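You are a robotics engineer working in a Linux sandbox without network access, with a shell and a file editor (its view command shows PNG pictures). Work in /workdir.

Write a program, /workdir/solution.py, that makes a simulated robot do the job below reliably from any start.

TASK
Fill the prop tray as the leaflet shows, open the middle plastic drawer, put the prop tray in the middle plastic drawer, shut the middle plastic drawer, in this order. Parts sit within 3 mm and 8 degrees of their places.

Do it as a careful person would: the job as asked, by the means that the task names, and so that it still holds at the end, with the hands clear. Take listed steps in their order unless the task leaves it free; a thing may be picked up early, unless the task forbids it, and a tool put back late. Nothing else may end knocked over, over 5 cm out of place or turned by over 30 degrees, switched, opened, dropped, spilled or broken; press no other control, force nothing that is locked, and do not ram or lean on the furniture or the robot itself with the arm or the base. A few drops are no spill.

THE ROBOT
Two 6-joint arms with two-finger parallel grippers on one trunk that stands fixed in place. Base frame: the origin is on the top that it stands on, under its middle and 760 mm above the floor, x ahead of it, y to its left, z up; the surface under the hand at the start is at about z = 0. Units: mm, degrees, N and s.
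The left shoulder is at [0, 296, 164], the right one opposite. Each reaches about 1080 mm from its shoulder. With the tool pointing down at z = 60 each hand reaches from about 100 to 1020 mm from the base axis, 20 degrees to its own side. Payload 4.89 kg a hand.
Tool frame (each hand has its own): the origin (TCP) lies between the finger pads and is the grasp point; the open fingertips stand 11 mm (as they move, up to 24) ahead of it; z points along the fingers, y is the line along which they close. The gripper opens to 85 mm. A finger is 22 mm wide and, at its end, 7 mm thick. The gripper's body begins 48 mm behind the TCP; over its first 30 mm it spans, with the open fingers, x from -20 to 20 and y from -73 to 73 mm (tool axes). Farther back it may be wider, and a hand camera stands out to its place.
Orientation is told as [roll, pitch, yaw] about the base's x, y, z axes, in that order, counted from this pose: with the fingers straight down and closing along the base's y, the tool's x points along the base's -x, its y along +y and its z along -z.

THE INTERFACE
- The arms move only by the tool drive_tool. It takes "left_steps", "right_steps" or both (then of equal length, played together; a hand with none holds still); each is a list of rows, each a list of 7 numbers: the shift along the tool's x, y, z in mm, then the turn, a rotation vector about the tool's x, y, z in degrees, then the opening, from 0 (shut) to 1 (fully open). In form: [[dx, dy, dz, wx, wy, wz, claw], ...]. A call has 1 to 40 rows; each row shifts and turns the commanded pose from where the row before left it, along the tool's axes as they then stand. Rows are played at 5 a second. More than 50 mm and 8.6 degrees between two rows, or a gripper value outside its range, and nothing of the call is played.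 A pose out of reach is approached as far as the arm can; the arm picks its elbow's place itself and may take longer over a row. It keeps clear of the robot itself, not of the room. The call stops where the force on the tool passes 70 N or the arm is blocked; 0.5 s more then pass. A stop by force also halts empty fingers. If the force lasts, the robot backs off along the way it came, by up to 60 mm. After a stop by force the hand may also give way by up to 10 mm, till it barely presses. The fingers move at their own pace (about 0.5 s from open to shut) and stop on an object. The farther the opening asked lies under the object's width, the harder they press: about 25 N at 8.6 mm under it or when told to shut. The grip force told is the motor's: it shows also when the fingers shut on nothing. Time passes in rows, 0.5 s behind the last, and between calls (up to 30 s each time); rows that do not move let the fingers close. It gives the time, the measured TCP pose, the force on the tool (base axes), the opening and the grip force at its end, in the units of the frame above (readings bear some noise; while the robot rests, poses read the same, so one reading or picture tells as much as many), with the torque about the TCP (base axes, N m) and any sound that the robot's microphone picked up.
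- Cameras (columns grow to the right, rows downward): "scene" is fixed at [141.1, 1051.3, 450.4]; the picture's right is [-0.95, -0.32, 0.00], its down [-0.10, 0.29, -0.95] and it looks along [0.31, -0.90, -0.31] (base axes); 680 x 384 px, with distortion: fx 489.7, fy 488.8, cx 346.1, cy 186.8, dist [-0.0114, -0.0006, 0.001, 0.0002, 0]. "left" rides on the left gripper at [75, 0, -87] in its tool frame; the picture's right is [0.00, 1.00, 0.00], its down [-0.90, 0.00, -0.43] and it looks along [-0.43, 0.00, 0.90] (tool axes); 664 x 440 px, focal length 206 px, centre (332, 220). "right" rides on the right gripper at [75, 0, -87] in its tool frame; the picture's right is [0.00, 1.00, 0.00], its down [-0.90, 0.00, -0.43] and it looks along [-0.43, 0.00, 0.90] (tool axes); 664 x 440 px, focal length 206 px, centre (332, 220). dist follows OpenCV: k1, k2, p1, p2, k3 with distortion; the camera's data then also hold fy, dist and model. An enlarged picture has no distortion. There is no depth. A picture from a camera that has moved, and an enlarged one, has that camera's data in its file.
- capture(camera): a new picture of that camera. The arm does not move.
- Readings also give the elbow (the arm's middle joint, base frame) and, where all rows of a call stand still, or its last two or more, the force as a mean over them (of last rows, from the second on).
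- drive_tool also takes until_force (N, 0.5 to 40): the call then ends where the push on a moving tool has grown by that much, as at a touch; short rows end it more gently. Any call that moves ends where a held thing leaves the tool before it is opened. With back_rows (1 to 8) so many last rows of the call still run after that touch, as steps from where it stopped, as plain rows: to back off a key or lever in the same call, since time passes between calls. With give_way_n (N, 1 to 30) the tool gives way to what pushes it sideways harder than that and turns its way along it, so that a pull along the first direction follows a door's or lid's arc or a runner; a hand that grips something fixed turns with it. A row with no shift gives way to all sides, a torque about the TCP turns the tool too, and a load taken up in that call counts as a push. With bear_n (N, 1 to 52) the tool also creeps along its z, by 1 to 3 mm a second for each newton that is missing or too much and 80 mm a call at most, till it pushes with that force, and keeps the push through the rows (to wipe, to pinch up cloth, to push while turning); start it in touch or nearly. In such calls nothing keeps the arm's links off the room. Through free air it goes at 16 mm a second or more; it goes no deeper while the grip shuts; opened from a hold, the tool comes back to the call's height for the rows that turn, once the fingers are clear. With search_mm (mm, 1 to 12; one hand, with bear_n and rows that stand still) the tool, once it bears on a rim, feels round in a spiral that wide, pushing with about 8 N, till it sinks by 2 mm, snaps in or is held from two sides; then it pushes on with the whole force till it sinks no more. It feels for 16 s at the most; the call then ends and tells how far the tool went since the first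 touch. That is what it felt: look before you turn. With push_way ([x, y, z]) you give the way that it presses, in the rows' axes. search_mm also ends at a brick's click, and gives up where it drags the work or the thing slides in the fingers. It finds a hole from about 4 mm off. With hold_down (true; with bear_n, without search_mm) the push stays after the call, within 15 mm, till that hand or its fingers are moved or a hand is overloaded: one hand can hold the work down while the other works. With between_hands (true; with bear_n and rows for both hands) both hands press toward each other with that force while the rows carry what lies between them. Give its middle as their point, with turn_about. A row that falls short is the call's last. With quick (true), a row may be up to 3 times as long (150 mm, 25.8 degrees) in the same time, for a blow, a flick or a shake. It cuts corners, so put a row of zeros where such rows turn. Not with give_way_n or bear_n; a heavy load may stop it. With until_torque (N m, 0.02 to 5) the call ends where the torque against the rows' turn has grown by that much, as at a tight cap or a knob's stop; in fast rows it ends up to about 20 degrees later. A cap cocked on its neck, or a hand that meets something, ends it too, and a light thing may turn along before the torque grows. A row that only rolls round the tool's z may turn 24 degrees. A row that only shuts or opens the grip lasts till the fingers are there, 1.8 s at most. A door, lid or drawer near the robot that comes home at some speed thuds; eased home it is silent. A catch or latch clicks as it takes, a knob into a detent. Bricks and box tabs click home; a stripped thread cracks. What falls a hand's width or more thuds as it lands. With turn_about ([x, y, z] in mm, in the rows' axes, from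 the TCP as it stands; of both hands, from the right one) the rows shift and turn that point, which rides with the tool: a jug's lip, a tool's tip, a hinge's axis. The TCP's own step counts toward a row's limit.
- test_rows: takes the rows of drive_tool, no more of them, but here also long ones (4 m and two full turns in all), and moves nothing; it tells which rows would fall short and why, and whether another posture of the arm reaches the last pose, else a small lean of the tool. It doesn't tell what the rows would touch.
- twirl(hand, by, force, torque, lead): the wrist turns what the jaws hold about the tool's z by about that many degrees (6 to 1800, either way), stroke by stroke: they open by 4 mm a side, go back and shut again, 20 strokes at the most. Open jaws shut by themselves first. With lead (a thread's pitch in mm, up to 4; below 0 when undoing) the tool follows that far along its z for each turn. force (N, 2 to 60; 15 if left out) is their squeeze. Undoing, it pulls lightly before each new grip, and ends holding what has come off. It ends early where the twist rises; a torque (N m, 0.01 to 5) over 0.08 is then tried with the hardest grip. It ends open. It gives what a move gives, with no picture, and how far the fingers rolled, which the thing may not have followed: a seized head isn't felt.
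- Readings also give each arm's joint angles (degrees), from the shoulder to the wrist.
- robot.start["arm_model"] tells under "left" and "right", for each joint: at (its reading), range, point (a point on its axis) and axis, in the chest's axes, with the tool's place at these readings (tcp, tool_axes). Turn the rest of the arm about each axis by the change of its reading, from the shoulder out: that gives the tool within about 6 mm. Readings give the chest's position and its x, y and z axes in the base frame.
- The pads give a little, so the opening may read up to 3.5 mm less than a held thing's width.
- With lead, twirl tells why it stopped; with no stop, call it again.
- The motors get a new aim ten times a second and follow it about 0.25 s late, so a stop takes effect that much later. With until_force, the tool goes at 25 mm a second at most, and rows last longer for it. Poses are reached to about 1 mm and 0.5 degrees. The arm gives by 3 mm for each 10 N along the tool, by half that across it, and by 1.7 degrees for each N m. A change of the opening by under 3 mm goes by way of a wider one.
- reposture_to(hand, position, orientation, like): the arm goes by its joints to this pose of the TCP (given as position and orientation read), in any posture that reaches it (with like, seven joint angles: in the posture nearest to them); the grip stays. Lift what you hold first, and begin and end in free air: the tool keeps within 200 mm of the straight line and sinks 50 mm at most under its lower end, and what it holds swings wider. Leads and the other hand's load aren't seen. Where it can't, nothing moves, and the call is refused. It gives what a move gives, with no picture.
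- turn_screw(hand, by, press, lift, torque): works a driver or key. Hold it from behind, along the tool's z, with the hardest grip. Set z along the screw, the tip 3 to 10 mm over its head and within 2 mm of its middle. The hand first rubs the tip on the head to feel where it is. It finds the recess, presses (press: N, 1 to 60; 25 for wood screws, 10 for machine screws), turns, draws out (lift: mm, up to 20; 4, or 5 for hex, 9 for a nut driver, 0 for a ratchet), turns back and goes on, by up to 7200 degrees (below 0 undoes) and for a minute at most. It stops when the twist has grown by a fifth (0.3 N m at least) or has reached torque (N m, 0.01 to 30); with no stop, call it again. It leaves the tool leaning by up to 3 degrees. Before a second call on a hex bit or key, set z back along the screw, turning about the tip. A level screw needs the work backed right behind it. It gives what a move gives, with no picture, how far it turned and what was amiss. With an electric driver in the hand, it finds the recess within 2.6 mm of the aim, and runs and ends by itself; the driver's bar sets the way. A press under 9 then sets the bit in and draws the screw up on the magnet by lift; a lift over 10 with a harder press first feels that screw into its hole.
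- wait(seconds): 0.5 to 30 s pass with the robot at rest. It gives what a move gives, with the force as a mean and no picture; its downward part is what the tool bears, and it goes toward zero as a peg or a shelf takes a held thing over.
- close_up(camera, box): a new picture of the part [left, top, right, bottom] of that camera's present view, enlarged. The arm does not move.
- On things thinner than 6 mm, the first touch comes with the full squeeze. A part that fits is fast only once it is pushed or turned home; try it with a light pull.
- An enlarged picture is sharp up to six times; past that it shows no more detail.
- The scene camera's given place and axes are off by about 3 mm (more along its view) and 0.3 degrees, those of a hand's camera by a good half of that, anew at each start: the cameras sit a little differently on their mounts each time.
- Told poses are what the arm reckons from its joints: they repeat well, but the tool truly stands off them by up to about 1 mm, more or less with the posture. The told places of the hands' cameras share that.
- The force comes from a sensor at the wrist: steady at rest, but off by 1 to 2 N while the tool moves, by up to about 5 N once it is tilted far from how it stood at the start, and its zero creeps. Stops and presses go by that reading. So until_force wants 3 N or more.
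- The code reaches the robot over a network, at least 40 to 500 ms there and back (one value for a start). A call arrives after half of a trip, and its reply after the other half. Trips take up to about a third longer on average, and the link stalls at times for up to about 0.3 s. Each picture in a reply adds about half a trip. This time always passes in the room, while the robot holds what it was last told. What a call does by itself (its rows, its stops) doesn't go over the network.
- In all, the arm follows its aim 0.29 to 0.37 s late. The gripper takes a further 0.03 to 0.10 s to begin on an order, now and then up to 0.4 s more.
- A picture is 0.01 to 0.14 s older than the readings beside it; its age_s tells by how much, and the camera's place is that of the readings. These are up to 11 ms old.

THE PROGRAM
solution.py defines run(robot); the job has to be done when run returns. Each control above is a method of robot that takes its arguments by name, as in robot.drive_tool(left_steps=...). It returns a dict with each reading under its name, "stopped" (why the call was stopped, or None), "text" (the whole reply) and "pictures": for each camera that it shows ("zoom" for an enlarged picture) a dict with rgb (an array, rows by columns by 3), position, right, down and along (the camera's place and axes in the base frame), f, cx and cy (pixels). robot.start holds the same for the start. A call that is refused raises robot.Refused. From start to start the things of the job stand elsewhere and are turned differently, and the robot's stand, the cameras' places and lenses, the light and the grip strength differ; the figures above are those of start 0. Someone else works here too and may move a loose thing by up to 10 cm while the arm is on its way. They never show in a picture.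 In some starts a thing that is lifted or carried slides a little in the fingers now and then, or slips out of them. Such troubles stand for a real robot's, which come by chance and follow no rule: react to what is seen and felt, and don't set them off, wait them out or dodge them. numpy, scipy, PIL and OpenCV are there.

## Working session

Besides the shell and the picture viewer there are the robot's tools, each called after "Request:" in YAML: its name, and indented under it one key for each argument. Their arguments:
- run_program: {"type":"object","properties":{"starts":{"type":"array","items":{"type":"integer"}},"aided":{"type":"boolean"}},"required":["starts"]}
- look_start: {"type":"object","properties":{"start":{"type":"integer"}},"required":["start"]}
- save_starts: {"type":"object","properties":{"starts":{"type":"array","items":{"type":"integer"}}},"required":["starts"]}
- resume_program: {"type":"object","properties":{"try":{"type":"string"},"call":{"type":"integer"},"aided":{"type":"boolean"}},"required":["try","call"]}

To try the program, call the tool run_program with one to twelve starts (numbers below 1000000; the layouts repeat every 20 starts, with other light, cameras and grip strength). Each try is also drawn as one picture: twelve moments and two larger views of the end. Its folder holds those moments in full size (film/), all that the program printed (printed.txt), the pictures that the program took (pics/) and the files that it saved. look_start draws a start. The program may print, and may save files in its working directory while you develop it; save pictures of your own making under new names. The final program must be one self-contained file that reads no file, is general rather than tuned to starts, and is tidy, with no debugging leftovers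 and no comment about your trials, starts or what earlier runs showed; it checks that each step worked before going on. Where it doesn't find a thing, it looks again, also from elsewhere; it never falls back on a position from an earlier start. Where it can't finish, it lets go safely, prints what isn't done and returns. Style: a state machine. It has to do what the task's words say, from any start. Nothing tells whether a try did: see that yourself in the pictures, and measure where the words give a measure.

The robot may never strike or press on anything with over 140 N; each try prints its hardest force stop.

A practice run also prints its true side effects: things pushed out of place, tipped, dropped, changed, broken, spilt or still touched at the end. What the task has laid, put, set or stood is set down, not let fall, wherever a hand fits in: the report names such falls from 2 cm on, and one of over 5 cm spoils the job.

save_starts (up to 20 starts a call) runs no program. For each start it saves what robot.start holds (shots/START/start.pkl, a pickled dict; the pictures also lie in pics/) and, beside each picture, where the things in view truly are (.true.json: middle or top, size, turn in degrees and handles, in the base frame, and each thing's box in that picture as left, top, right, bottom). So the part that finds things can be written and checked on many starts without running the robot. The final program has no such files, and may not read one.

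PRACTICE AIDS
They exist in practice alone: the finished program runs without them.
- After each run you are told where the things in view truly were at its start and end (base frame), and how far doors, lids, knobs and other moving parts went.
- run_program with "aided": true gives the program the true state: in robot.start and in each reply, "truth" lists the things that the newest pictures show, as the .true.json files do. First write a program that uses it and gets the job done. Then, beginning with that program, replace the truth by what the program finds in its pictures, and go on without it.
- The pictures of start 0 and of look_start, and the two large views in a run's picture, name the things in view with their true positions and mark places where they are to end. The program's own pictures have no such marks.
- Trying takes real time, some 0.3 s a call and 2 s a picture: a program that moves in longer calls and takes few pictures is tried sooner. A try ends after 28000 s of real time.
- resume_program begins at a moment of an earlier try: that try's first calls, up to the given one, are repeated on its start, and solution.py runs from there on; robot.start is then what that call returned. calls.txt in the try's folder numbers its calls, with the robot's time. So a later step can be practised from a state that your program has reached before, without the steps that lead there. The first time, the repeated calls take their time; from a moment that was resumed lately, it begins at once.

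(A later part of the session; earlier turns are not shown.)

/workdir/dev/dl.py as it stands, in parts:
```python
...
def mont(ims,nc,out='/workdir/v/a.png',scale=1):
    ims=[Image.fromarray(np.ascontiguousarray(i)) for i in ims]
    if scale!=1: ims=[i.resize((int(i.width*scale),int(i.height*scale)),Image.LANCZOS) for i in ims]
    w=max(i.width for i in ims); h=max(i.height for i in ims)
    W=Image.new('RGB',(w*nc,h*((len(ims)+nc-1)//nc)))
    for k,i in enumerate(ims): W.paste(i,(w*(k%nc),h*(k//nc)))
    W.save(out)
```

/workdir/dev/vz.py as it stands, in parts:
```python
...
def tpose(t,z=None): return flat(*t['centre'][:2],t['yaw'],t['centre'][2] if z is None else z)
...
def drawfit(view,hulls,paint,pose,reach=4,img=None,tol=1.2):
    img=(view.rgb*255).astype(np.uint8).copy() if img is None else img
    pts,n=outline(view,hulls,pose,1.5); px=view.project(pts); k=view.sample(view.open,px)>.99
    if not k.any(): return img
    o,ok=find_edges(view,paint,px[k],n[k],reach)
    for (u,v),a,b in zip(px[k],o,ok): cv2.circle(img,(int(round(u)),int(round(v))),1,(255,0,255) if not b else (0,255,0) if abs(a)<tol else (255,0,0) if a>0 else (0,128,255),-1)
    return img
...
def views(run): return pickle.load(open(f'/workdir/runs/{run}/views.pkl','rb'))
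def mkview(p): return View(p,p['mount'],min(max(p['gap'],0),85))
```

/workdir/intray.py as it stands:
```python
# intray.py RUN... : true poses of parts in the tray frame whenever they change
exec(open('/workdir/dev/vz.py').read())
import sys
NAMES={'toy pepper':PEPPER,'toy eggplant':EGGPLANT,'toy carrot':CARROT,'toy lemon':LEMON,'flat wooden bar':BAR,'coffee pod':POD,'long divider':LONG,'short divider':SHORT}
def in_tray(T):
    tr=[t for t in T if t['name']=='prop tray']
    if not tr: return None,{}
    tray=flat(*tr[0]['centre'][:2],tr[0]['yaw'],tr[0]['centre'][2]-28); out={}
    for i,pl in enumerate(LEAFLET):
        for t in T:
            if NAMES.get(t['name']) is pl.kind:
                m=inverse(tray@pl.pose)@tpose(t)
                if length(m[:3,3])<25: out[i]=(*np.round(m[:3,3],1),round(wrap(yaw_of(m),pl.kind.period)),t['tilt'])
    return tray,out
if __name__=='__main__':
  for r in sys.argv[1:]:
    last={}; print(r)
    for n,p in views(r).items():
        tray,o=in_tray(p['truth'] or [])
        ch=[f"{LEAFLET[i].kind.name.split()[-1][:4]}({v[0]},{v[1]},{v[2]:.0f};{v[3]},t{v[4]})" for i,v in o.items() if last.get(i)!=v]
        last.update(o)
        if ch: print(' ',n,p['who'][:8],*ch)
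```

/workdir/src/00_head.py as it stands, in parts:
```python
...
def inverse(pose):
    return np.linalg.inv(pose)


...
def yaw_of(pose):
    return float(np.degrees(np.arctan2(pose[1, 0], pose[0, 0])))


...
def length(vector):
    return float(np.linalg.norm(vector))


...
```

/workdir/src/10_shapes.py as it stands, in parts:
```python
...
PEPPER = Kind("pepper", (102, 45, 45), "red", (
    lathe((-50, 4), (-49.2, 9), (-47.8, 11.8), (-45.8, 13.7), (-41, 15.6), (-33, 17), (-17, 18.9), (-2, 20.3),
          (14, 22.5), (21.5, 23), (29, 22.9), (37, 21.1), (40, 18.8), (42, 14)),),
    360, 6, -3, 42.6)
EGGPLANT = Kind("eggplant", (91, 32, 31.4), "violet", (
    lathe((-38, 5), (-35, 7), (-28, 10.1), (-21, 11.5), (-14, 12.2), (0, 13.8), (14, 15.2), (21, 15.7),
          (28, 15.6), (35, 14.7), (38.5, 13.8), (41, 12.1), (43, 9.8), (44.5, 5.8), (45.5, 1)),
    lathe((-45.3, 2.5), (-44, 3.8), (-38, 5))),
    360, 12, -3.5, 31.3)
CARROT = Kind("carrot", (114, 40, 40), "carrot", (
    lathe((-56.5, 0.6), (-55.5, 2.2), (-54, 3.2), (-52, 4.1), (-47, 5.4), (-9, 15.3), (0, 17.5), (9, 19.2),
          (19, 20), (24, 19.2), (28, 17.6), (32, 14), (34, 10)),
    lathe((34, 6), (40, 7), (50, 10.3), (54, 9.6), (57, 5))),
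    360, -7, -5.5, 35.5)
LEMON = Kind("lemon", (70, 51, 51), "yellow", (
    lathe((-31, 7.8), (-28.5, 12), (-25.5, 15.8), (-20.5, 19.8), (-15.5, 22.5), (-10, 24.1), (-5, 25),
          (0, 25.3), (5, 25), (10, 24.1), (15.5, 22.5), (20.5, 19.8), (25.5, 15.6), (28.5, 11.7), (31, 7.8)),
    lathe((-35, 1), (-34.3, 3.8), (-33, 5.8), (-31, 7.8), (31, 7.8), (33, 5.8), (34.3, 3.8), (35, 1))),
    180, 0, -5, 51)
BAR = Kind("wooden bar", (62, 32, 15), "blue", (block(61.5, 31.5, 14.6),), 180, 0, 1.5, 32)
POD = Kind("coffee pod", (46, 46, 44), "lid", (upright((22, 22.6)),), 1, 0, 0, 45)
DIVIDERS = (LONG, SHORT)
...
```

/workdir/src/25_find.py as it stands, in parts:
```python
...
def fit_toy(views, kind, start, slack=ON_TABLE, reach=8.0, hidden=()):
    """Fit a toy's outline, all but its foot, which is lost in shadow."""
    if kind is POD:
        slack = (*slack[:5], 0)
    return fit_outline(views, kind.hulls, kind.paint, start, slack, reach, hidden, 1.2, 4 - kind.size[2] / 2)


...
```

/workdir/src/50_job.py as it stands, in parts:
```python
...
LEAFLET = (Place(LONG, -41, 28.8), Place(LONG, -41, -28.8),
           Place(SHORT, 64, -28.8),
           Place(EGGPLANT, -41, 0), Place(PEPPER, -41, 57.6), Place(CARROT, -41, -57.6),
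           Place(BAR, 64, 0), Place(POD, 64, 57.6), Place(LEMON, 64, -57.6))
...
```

```bash
cd /workdir && cat > dev/t26.py <<'E'
exec(open('/workdir/dev/opt.py').read())
import collections,os
OBS=collections.defaultdict(list)
for r in ['008_start%d'%s for s in (1,3,6,10)]+['012_start%d'%s for s in (3,5,6,7)]:
    seen=set()
    for n,p in views(r).items():
        w=p['who']
        if p['place'] is None or p['f']<210: continue
        tag='hover' if 'sight' in w else 'tray' if w.startswith('inspect') else 'hand' if w=='put_in_place' else None
        if not tag: continue
        v=None
        for t in p['truth']:
            k=NAMES.get(t['name'])
            if k is None or k in DIVIDERS or t['tilt']>2: continue
            if tag!='tray' and k is not LEAFLET[p['place']].kind: continue
            z=t['centre'][2]-k.size[2]/2
            if not {'hover':z<2,'tray':2<z<6,'hand':z>20}[tag]: continue
            key=(tag,t['name'],tuple(t['centre']),p['hand'])
            if key in seen: continue
            v=v or mkview(p)
            if tag=='hover' and length((np.array(t['centre'])-v.tool[:3,3])[:2])>110: continue
            seen.add(key); pose=tpose(t,{'hover':k.size[2]/2,'tray':k.size[2]/2+4,'hand':None}[tag])
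            q={a:p[a] for a in p if a!='truth'}; q['rgb']=np.array(q['rgb'],np.uint8)
            OBS[k.name].append((q,pose,tag,r,n))
pickle.dump(dict(OBS),open('/workdir/dev/toyobs.pkl','wb'))
for k in (CARROT,EGGPLANT,PEPPER,LEMON,BAR,POD):
    for tag in ('hover','hand','tray'):
        E=[]
        for q,pose,t,r,n in OBS[k.name]:
            if t==tag: f=fit_toy([mkview(q)],k,pose); m=inverse(pose)@f.pose; E.append((*m[:2,3],yaw_of(m),f.support))
        if E: print(k.name,tag,len(E),np.mean(E,0),np.std(E,0))
ims=[]
for tag in ('hover','hand','tray'):
    for q,pose,t,r,n in [o for o in OBS['carrot'] if o[2]==tag][-2:]: ims.append(drawfit(mkview(q),CARROT.hulls,'carrot',pose,reach=8,tol=2))
mont(ims,3)
E
python3 dev/t26.py
```

```text
carrot hover 9 [-0.41 -0.09 -0.12  0.78] [0.88 0.24 0.42 0.11]
carrot hand 3 [-1.98 -0.08  0.03  0.64] [0.83 0.71 0.25 0.05]
carrot tray 17 [ 0.64  0.97 -3.09  0.89] [0.95 0.74 0.63 0.08]
eggplant hover 8 [-0.37  0.22  0.37  0.93] [0.48 0.47 0.34 0.09]
eggplant hand 4 [-0.42  0.34 -0.03  0.81] [0.23 0.6  1.63 0.14]
eggplant tray 17 [-0.3   0.13 -0.07  0.93] [0.77 0.44 0.35 0.06]
pepper hover 11 [-0.68 -0.16  0.59  0.8 ] [2.12 0.42 0.68 0.15]
pepper hand 4 [0.4  0.27 0.95 0.77] [1.19 0.65 0.82 0.15]
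pepper tray 30 [ 0.38 -0.1   1.3   0.91] [0.84 0.53 0.34 0.02]
lemon hover 8 [-0.33  0.28 -0.    0.97] [0.46 0.68 0.33 0.03]
lemon hand 3 [-0.54 -0.09 -0.03  0.77] [0.34 0.13 0.46 0.02]
lemon tray 10 [-0.41  0.28  0.24  1.  ] [0.83 0.66 0.45 0.  ]
wooden bar hover 8 [0.64 0.14 0.07 0.93] [0.53 0.27 0.25 0.01]
wooden bar hand 4 [ 0.49  0.05 -0.03  0.88] [1.38 0.38 0.49 0.04]
wooden bar tray 20 [-0.8   0.35  0.07  0.96] [0.97 0.52 0.23 0.03]
coffee pod hover 8 [ 0.51  0.09 -0.    0.99] [0.33 0.62 0.   0.01]
coffee pod hand 4 [0.32 0.33 0.   0.83] [0.66 0.39 0.   0.1 ]
coffee pod tray 9 [ 0.6  -0.28  0.    1.  ] [0.41 0.65 0.   0.01]
```

View /workdir/v/a.png

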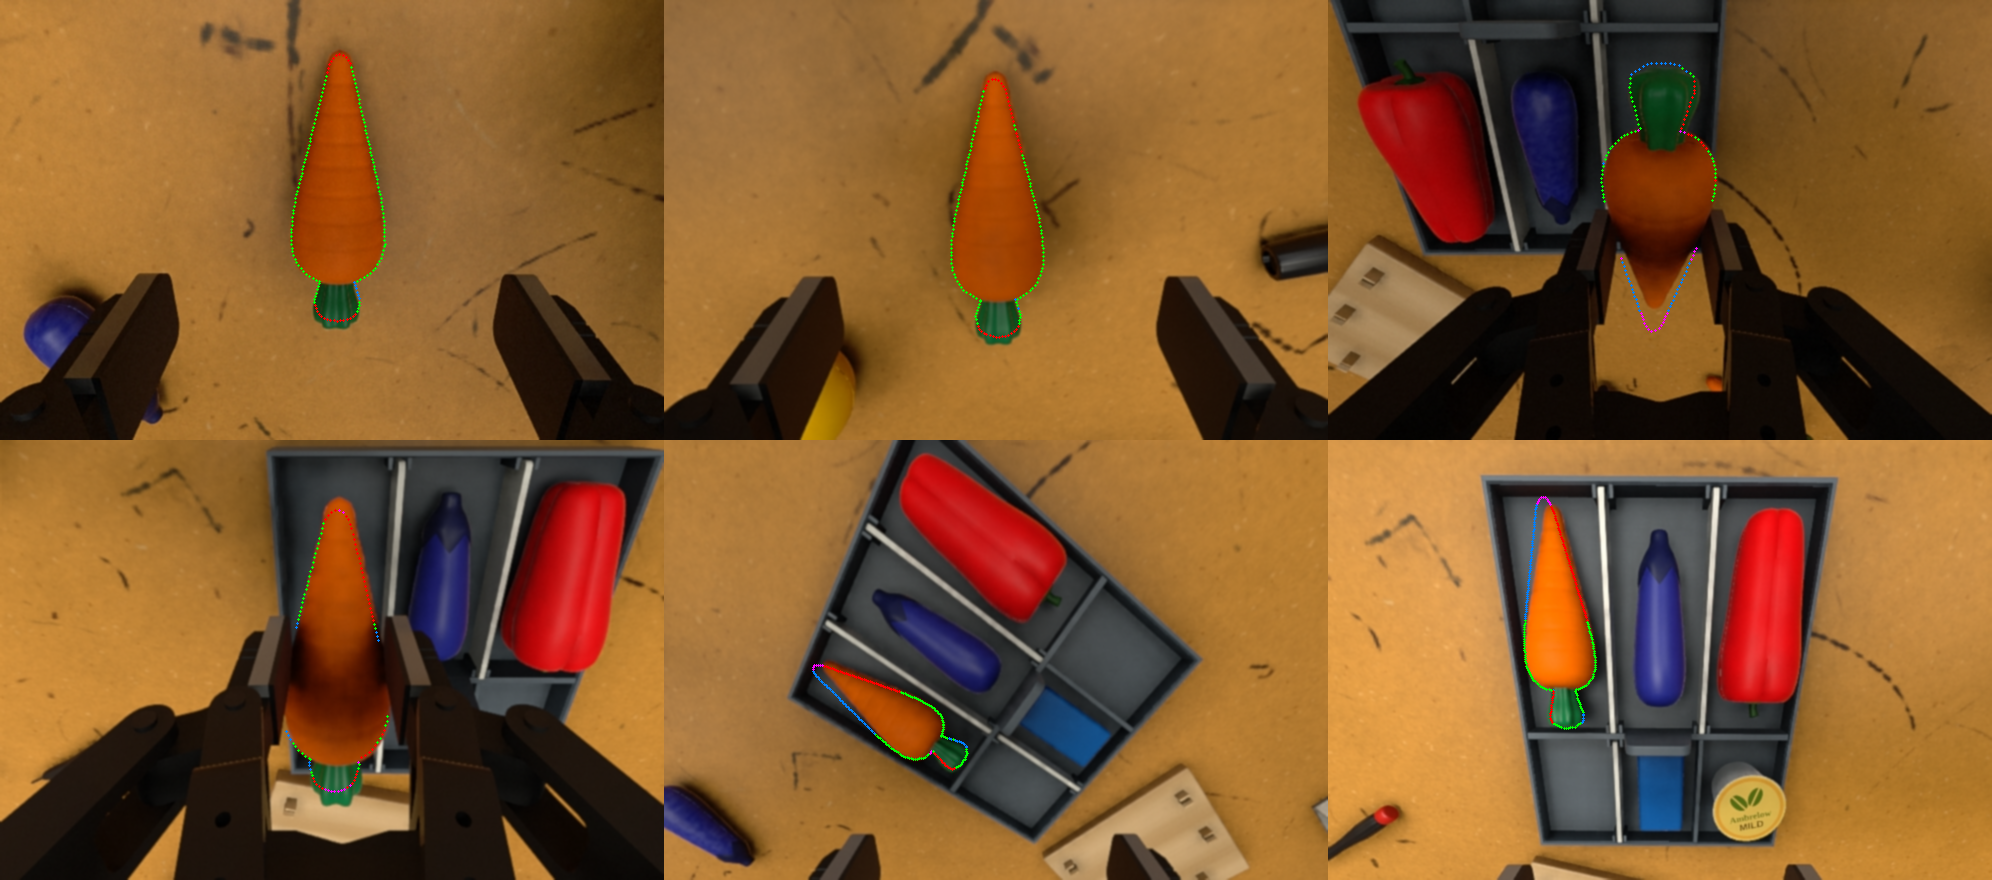

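```bash
cd /workdir && ls && wc -l src/*.py && cat src/00_head.py src/10_shapes.py src/20_vision.py
```

```text
build.sh
cmp.py
dev
inhand.py
intray.py
lg.sh
mont.py
pics
runs
shots
solution.py
src
start0
summ.py
sv.py
trayerr.py
v
   85 src/00_head.py
   90 src/10_shapes.py
  219 src/20_vision.py
  164 src/25_find.py
  188 src/30_arm.py
   81 src/40_rig.py
  613 src/50_job.py
 1440 total
"""Fill the prop tray as the leaflet shows and put it away in the middle drawer.

Units are mm, degrees, N and s.  A pose is a 4 x 4 matrix in the robot's base frame.
"""
import itertools
from dataclasses import dataclass
from enum import Enum, auto

import cv2
import numpy as np
from scipy import ndimage
from scipy.spatial import ConvexHull
from scipy.spatial.transform import Rotation

HANDS = ("left", "right")
OTHER = {"left": "right", "right": "left"}
UP = np.array([0.0, 0.0, 1.0])


class Trouble(Exception):
    """A step did not work out."""


# ---------------------------------------------------------------- poses

def shift(x=0.0, y=0.0, z=0.0):
    pose = np.eye(4)
    pose[:3, 3] = x, y, z
    return pose


def turn(x=0.0, y=0.0, z=0.0):
    """The pose of a rotation vector."""
    pose = np.eye(4)
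    pose[:3, :3] = cv2.Rodrigues(np.radians([x, y, z]))[0]
    return pose


def flat(x, y, yaw, z=0.0):
    return shift(x, y, z) @ turn(z=yaw)


def inverse(pose):
    return np.linalg.inv(pose)


def apply(pose, points):
    return np.asarray(points, float) @ pose[:3, :3].T + pose[:3, 3]


def yaw_of(pose):
    return float(np.degrees(np.arctan2(pose[1, 0], pose[0, 0])))


def rotation_of(pose):
    return Rotation.from_matrix(pose[:3, :3]).as_rotvec(degrees=True)


def wrap(angle, period=360.0):
    return (angle + period / 2) % period - period / 2


def length(vector):
    return float(np.linalg.norm(vector))


def unit(vector):
    return np.asarray(vector, float) / max(length(vector), 1e-9)


def at_height(pose, z):
    return shift(z=z - pose[2, 3]) @ pose


def apart(first, second):
    return length(first[:3, 3] - second[:3, 3])


def askew(first, second):
    return length(rotation_of(inverse(first) @ second))


DOWN = turn(y=180)  # the tool with its fingers straight down, closing along y


# ---------------------------------------------------------------- the things of the job

def box(xs, ys, zs):
    return np.array(list(itertools.product(xs, ys, zs)), float)


def block(long, wide, high):
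    return box((-long / 2, long / 2), (-wide / 2, wide / 2), (-high / 2, high / 2))


def lathe(*profile):
    """Points on a body turned about its x axis, from (x, radius) pairs."""
    angles = np.linspace(0, 2 * np.pi, 36, endpoint=False)
    return np.array([(x, r * np.cos(a), r * np.sin(a)) for x, r in profile for a in angles])


def upright(*profile):
    """Points on a body turned about its z axis, from (z, radius) pairs."""
    return lathe(*profile)[:, [1, 2, 0]]


@dataclass(frozen=True, eq=False)
class Kind:
    """A kind of thing.  Its frame sits in its middle, with x along it and z up."""
    name: str
    size: tuple
    paint: str           # the colour class that shows it (see View.paint)
    hulls: tuple         # convex pieces that make up its outline
    period: float = 360  # it looks the same after a turn by this much about z
    grip_x: float = 0.0  # where along it the fingers take it
    grip_z: float = 0.0  # how high over its middle the fingertips end
    width: float = 0.0   # its width there

    @property
    def points(self):
        return np.vstack(self.hulls)


LONG = Kind("long divider", (123, 3, 20), "white", (block(123, 3, 20),), 180, 0, -4, 3)
SHORT = Kind("short divider", (77, 3, 20), "white", (block(77, 3, 20),), 180, 0, -4, 3)
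PEPPER = Kind("pepper", (102, 45, 45), "red", (
    lathe((-50, 4), (-49.2, 9), (-47.8, 11.8), (-45.8, 13.7), (-41, 15.6), (-33, 17), (-17, 18.9), (-2, 20.3),
          (14, 22.5), (21.5, 23), (29, 22.9), (37, 21.1), (40, 18.8), (42, 14)),),
    360, 6, -3, 42.6)
EGGPLANT = Kind("eggplant", (91, 32, 31.4), "violet", (
    lathe((-38, 5), (-35, 7), (-28, 10.1), (-21, 11.5), (-14, 12.2), (0, 13.8), (14, 15.2), (21, 15.7),
          (28, 15.6), (35, 14.7), (38.5, 13.8), (41, 12.1), (43, 9.8), (44.5, 5.8), (45.5, 1)),
    lathe((-45.3, 2.5), (-44, 3.8), (-38, 5))),
    360, 12, -3.5, 31.3)
CARROT = Kind("carrot", (114, 40, 40), "carrot", (
    lathe((-56.5, 0.6), (-55.5, 2.2), (-54, 3.2), (-52, 4.1), (-47, 5.4), (-9, 15.3), (0, 17.5), (9, 19.2),
          (19, 20), (24, 19.2), (28, 17.6), (32, 14), (34, 10)),
    lathe((34, 6), (40, 7), (50, 10.3), (54, 9.6), (57, 5))),
    360, -7, -5.5, 35.5)
LEMON = Kind("lemon", (70, 51, 51), "yellow", (
    lathe((-31, 7.8), (-28.5, 12), (-25.5, 15.8), (-20.5, 19.8), (-15.5, 22.5), (-10, 24.1), (-5, 25),
          (0, 25.3), (5, 25), (10, 24.1), (15.5, 22.5), (20.5, 19.8), (25.5, 15.6), (28.5, 11.7), (31, 7.8)),
    lathe((-35, 1), (-34.3, 3.8), (-33, 5.8), (-31, 7.8), (31, 7.8), (33, 5.8), (34.3, 3.8), (35, 1))),
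    180, 0, -5, 51)
BAR = Kind("wooden bar", (62, 32, 15), "blue", (block(61.5, 31.5, 14.6),), 180, 0, 1.5, 32)
POD = Kind("coffee pod", (46, 46, 44), "lid", (upright((22, 22.6)),), 1, 0, 0, 45)
DIVIDERS = (LONG, SHORT)

TRAY_FLOOR, TRAY_RIM = 4.0, 22.0
TRAY_BODY = (box((-106, 106), (-88, 88), (0, TRAY_RIM)),)  # its frame lies in its underside
RACK_BODY = (box((-69, 69), (-63.5, 63.5), (0, 12)),)
LEAFLET_SHEET = (np.vstack([box((0,), (-212, 212), (0,)), box((153,), (-212, 212), (259,))]),)
LEAFLET_STAND = np.vstack([*LEAFLET_SHEET, box((190,), (-212, 212), (0,))])
CABINET_BODY = (np.array([  # its frame lies on the table under the handles, and x is the way that drawers shut
    (min(x + back, 330), side * max(y - inset, 0), z)
    for x, y in ((15.5, 0), (17.3, 64), (22.6, 127), (25, 133), (30, 135), (323, 135), (330, 128))
    for z, back, inset in ((27.5, 0, 0), (280, 4, 0), (287, 9, 5)) for side in (-1, 1)]),)

FULL_GAP = 85.0


def tip_reach(gap):
    """How far the fingertips stand ahead of the TCP: they swing forward as they close."""
    return np.sqrt(57.5 ** 2 - (gap / 2 - 5.5) ** 2) - 33


def finger_pads(gap):
    """The two pads in the tool's frame: plates with rounded tips."""
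    tip, corner = tip_reach(gap), 4.7
    edge = [(10.9, tip - 37.5)] + [(10.9 - corner * (1 - np.cos(a)), tip - corner * (1 - np.sin(a)))
                                   for a in np.radians([0, 22.5, 45, 67.5, 90])]
    pad = np.array([(way * x, y, z) for x, z in edge for way in (-1, 1) for y in (gap / 2, gap / 2 + 6.5)])
    return pad, pad * (1, -1, 1)


# ---------------------------------------------------------------- pictures

MOUNT = shift(75, 0, -87.5) @ turn(y=-25.5) @ turn(z=90)  # a hand camera in its tool's frame
LENS_F, LENS_CENTRE = 206.0, np.array([332.0, 220.0])


def between(values, low, high):
    return (values > low) & (values < high)


class View:
    """A picture from a hand camera; `mount` is where that camera truly sits on the tool."""

    def __init__(self, picture, mount=MOUNT, gap=FULL_GAP):
        told = shift(*picture["position"])
        told[:3, :3] = np.column_stack([picture["right"], picture["down"], picture["along"]])
        self.tool = told @ inverse(MOUNT)
        self.pose = self.tool @ mount
        self.f = picture["f"]
        self.centre = np.array([picture["cx"], picture["cy"]]) - 0.5
        self.rgb = cv2.GaussianBlur(np.asarray(picture["rgb"], np.float32) / 255, (0, 0), 0.8)
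        self.shape = self.rgb.shape[:2]
        self.tint = self.rgb - 0.9 * self.rgb.mean(axis=2, keepdims=True)
        self.shades = {"redness": np.log(self.rgb[..., 0] + 0.08), "blueness": np.log(self.rgb[..., 2] + 0.08)}
        self.open = ~self._gripper_mask(gap)
        self._paints = self._classify()

    def project(self, points):
        local = apply(inverse(self.pose), points)
        return self.centre + self.f * local[..., :2] / np.maximum(local[..., 2:], 1.0)

    def lift(self, pixels, z):
        """Where the rays of these pixels meet the level z."""
        slopes = (np.asarray(pixels, float) - self.centre) / self.f
        rays = slopes @ self.pose[:3, :2].T + self.pose[:3, 2]
        return self.pose[:3, 3] + rays * (z - self.pose[2, 3]) / np.minimum(rays[..., 2:], -1e-3)

    def sample(self, image, pixels):
        """Values of an image at an (n, m, 2) or (n, 2) array of pixels; zero outside it."""
        grid = np.asarray(pixels, np.float32)
        if grid.ndim == 2:
            return ndimage.map_coordinates(np.asarray(image, np.float32), grid.T[::-1], order=1)
        return cv2.remap(np.asarray(image, np.float32), grid, None, cv2.INTER_LINEAR)

    def cover(self, hulls, pose=np.eye(4), grow=0):
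        """The pixels that these convex pieces cover."""
        mask = np.zeros(self.shape, np.uint8)
        for hull in hulls:
            corners = np.clip(self.project(apply(pose, hull)), -2e4, 2e4)
            polygon = cv2.convexHull(np.round(corners).astype(np.int32))
            cv2.fillConvexPoly(mask, polygon, 1)
            if grow:
                cv2.polylines(mask, [polygon], True, 1, 2 * int(grow) + 1)
        return mask > 0

    def paint(self, name):
        return self._paints[name]

    def _gripper_mask(self, gap):
        tip, half = tip_reach(gap), gap / 2
        back = np.vstack([box((-8, 8), (half, half + 13), (tip - 7,)), box((-12, 12), (half, half + 16), (tip - 38,))])
        links = np.vstack([box((-20, 20), (half, half + 34), (tip - 39,)), box((-20, 20), (8, 75), (-70,))])
        pieces = [*finger_pads(gap), back, links, back * (1, -1, 1), links * (1, -1, 1),
                  box((-20, 25), (-40, 40), (-54, -70))]
        return self.cover(pieces, self.tool, 2 + self.f / 150)

    def _classify(self):
        """Colour classes, judged against the table top nearby, since light and cameras differ."""
        hue, sat, val = cv2.split(cv2.cvtColor(self.rgb, cv2.COLOR_RGB2HSV))
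        hue = wrap(hue - 140) + 140
        plain = between(hue, 28.5, 40) & between(sat, 0.5, 0.86) & (val > 0.25) & self.open
        d_hue, d_sat, d_val = (hue - self._local_mean(hue, plain, 33.5), sat - self._local_mean(sat, plain, 0.68),
                               val / self._local_mean(val, plain, 0.67))
        d_hue = np.where((val > 0.97) & (d_hue > 0), np.maximum(d_hue - 4, 0), d_hue)
        green = between(hue, 62, 175) & (sat > 0.3) & (val > 0.06)
        orange = between(d_hue, -20, -4.5) & (sat > 0.76) & (d_val > 0.4)
        table = between(d_hue, -6.5, 6) & (d_sat > -0.2) & (d_val > 0.25) & ~orange
        return {
            "table": table,
            "thing": ~table,
            "carrot": orange | green,
            "red": between(hue, -18, 13) & (sat > 0.55) & (d_val > 0.25),
            "yellow": between(d_hue, 5, 28) & (sat > 0.8) & (d_val > 0.45),
            "lid": between(d_hue, 2.5, 70) & between(sat, 0.25, 0.8) & ((d_val > 1.06) | between(d_hue, 7, 35)),
            "blue": between(hue, 195, 224) & (sat > 0.55) & (d_val > 0.12),
            "violet": between(hue, 226, 300) & (sat > 0.3) & (val > 0.04),
            "slate": (d_val < 0.92) & ((sat < 0.36) | (between(hue, 160, 226) & (sat < 0.55))),
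            "pale": (d_sat < -0.14) & (d_val > 0.5),
            "white": (sat < 0.3) & (d_val > 0.62),
            "finger": sat * d_val < 0.42,
        }

    def _local_mean(self, channel, where, usual):
        def spread(image):
            return cv2.GaussianBlur(cv2.resize(image, (83, 55), interpolation=cv2.INTER_AREA), (0, 0), self.f / 50)
        weight = where.astype(np.float32)
        typical = np.median(channel[where]) if where.sum() > 500 else usual
        mean = (spread(channel * weight) + 0.02 * typical) / (spread(weight) + 0.02)
        return cv2.resize(mean.astype(np.float32), self.shape[::-1])


# ---------------------------------------------------------------- fitting outlines

@dataclass
class Fit:
    pose: np.ndarray
    support: float  # the share of the visible outline that lies on an edge in the pictures
    seen: float     # the share of the outline that is visible


def outline(view, hulls, pose, spacing=2.0):
    """Points on the outline of convex pieces, with the outward normals in the picture."""
    polygons, found = [], []
    for hull in hulls:
        points = apply(pose, hull)
        pixels = view.project(points)
        order = cv2.convexHull(pixels.astype(np.float32), returnPoints=False).ravel()
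        points, pixels = points[order], pixels[order]
        sides = np.roll(pixels, -1, axis=0) - pixels
        spans = np.linalg.norm(sides, axis=1) + 1e-9
        normals = sides[:, ::-1] * (1, -1) / spans[:, None]
        ends = np.cumsum(spans)
        step = max(spacing * view.f / length(points.mean(0) - view.pose[:3, 3]), 1.5, ends[-1] / 600)
        marks = np.arange(step / 2, ends[-1], step)
        side = np.searchsorted(ends, marks)
        share = 1 - (ends[side] - marks) / spans[side]
        found.append((points[side] + share[:, None] * (np.roll(points, -1, axis=0) - points)[side], normals[side]))
        polygons.append((normals, np.sum(normals * pixels, axis=1)))
    kept = []
    for index, (points, normals) in enumerate(found):
        beside = view.project(points) + 0.3 * normals
        free = np.ones(len(points), bool)
        for walls, offsets in polygons[:index] + polygons[index + 1:]:
            free &= (beside @ walls.T - offsets).max(axis=1, initial=-1) > 0
        kept.append((points[free], normals[free]))
    return np.vstack([k[0] for k in kept]), np.vstack([k[1] for k in kept])


def peak_of(curves):
    """Where each row has its highest point, finer than a sample."""
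    rows = np.arange(len(curves))
    best = 1 + np.argmax(curves[:, 1:-1], axis=1)
    before, at, after = (curves[rows, best + k] for k in (-1, 0, 1))
    return best + np.clip(0.5 * (after - before) / np.maximum(2 * at - before - after, 1e-9), -0.5, 0.5)


def find_edges(view, paint, pixels, normals, reach):
    """How far along each normal the paint ends, in pixels, and whether it does so within reach."""
    steps = np.arange(-np.ceil(reach) - 5, np.ceil(reach) + 5.1, 0.5)
    lines = pixels[:, None] + steps[:, None] * normals[:, None]
    rows = np.arange(len(pixels))
    nearness = np.clip(1 - 0.4 * (steps / reach) ** 2, 0, None) * (np.abs(steps) < reach + 1)
    if paint in view.shades:
        fall = -ndimage.gaussian_filter1d(view.sample(view.shades[paint], lines), 1.2, axis=1, order=1)
        return steps[0] + peak_of(fall * nearness) / 2, (fall * nearness).max(axis=1) > 0.008
    fall = -ndimage.gaussian_filter1d(view.sample(view.paint(paint), lines), 4, axis=1, order=1, mode="nearest")
    rough = np.argmax(fall * nearness, axis=1)
    change = np.linalg.norm(ndimage.gaussian_filter1d(view.sample(view.tint, lines), 1.2, axis=1, order=1), axis=2)
    window = np.exp(-((steps - steps[rough][:, None]) / 3.5) ** 4)
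    return steps[0] + peak_of(change * window) / 2, fall[rows, rough] > 0.05


ON_TABLE = (30, 30, 0, 0, 0, 30)  # how far a pose may be off: along, then about its own x, y and z


def fit_outline(views, hulls, paint, start, slack=ON_TABLE, reach=8.0, hidden=(), within=0.8, above=-np.inf):
    """Move a shape from its start pose until its outline lies on the edges in the views.

    Left out are the parts that the `hidden` hulls cover and those lower than `above` in the shape's frame.
    """
    scale = np.array(slack, float) * (1, 1, 1, *np.radians([1, 1, 1]))
    usable = [view.open & ~view.cover(hidden, grow=2) for view in views]
    pose, total, support, seen = start, np.zeros(6), 0.0, 0.0
    for span in np.geomspace(reach, 1.5 * within, 5).repeat(2):
        slopes, misses, weights, good, visible, count = [], [], [], 0, 0, 0
        for view, mask in zip(views, usable):
            points, normals = outline(view, hulls, pose)
            pixels = view.project(points)
            count += len(points)
            keep = np.minimum(view.sample(mask, pixels - 4 * normals), view.sample(mask, pixels + 4 * normals)) > 0.99
            keep &= apply(inverse(pose), points)[:, 2] > above
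            if not keep.any():
                continue
            points, normals, pixels = points[keep], normals[keep], pixels[keep]
            local = apply(inverse(view.pose), points)
            grain = np.maximum(local[:, 2], 20) / view.f
            offsets, found = find_edges(view, paint, pixels, normals, max(span / np.median(grain), 2.5))
            found &= view.sample(mask, pixels + (offsets[:, None] + 2) * normals) > 0.99
            outward = np.column_stack([normals, -np.sum(normals * local[:, :2], axis=1) / (grain * view.f)])
            outward = outward @ view.pose[:3, :3].T @ pose[:3, :3]
            miss = offsets * grain
            slopes.append(np.hstack([outward, np.cross(apply(inverse(pose), points), outward)]) * scale)
            misses.append(miss)
            weights.append(found / (1 + (miss / np.maximum(span / 3, 0.7 * grain)) ** 2) ** 2 / (0.3 + grain ** 2))
            good += np.sum(found & (np.abs(miss) < np.maximum(within, 1.2 * grain)))
            visible += len(points)
        if visible < 8:
            return Fit(pose, 0.0, 0.0)
        slopes, misses, weights = np.vstack(slopes), np.hstack(misses), np.hstack(weights)
        step = np.linalg.solve((slopes.T * weights) @ slopes + np.eye(6), (slopes.T * weights) @ misses - total)
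        total += step
        pose = pose @ shift(*(step * scale)[:3]) @ turn(*np.degrees(step * scale)[3:])
        support, seen = good / visible, visible / count
    return Fit(pose, float(support), float(seen))


FINGER_BOX = [202, 190, 462, 362]  # the part of a hand camera's view that shows the open fingers


def fit_mount(picture):
    """Where a camera truly sits on its tool, from a picture of the open fingers."""
    view = View(picture)
    backs = [box((-8, 16), (side * 49, side * 70), (-2, -30)) for side in (-1, 1)]
    view.open = ~view.cover(backs, view.tool)
    view.open[int(view.project(apply(view.tool, (0, 0, -18)))[1]):] = False
    fit = fit_outline([view], finger_pads(FULL_GAP), "finger", view.tool, (3, 3, 3, 0, 0, 0.3), 5, within=0.3)
    return Fit(inverse(fit.pose) @ view.pose, fit.support, fit.seen)
```

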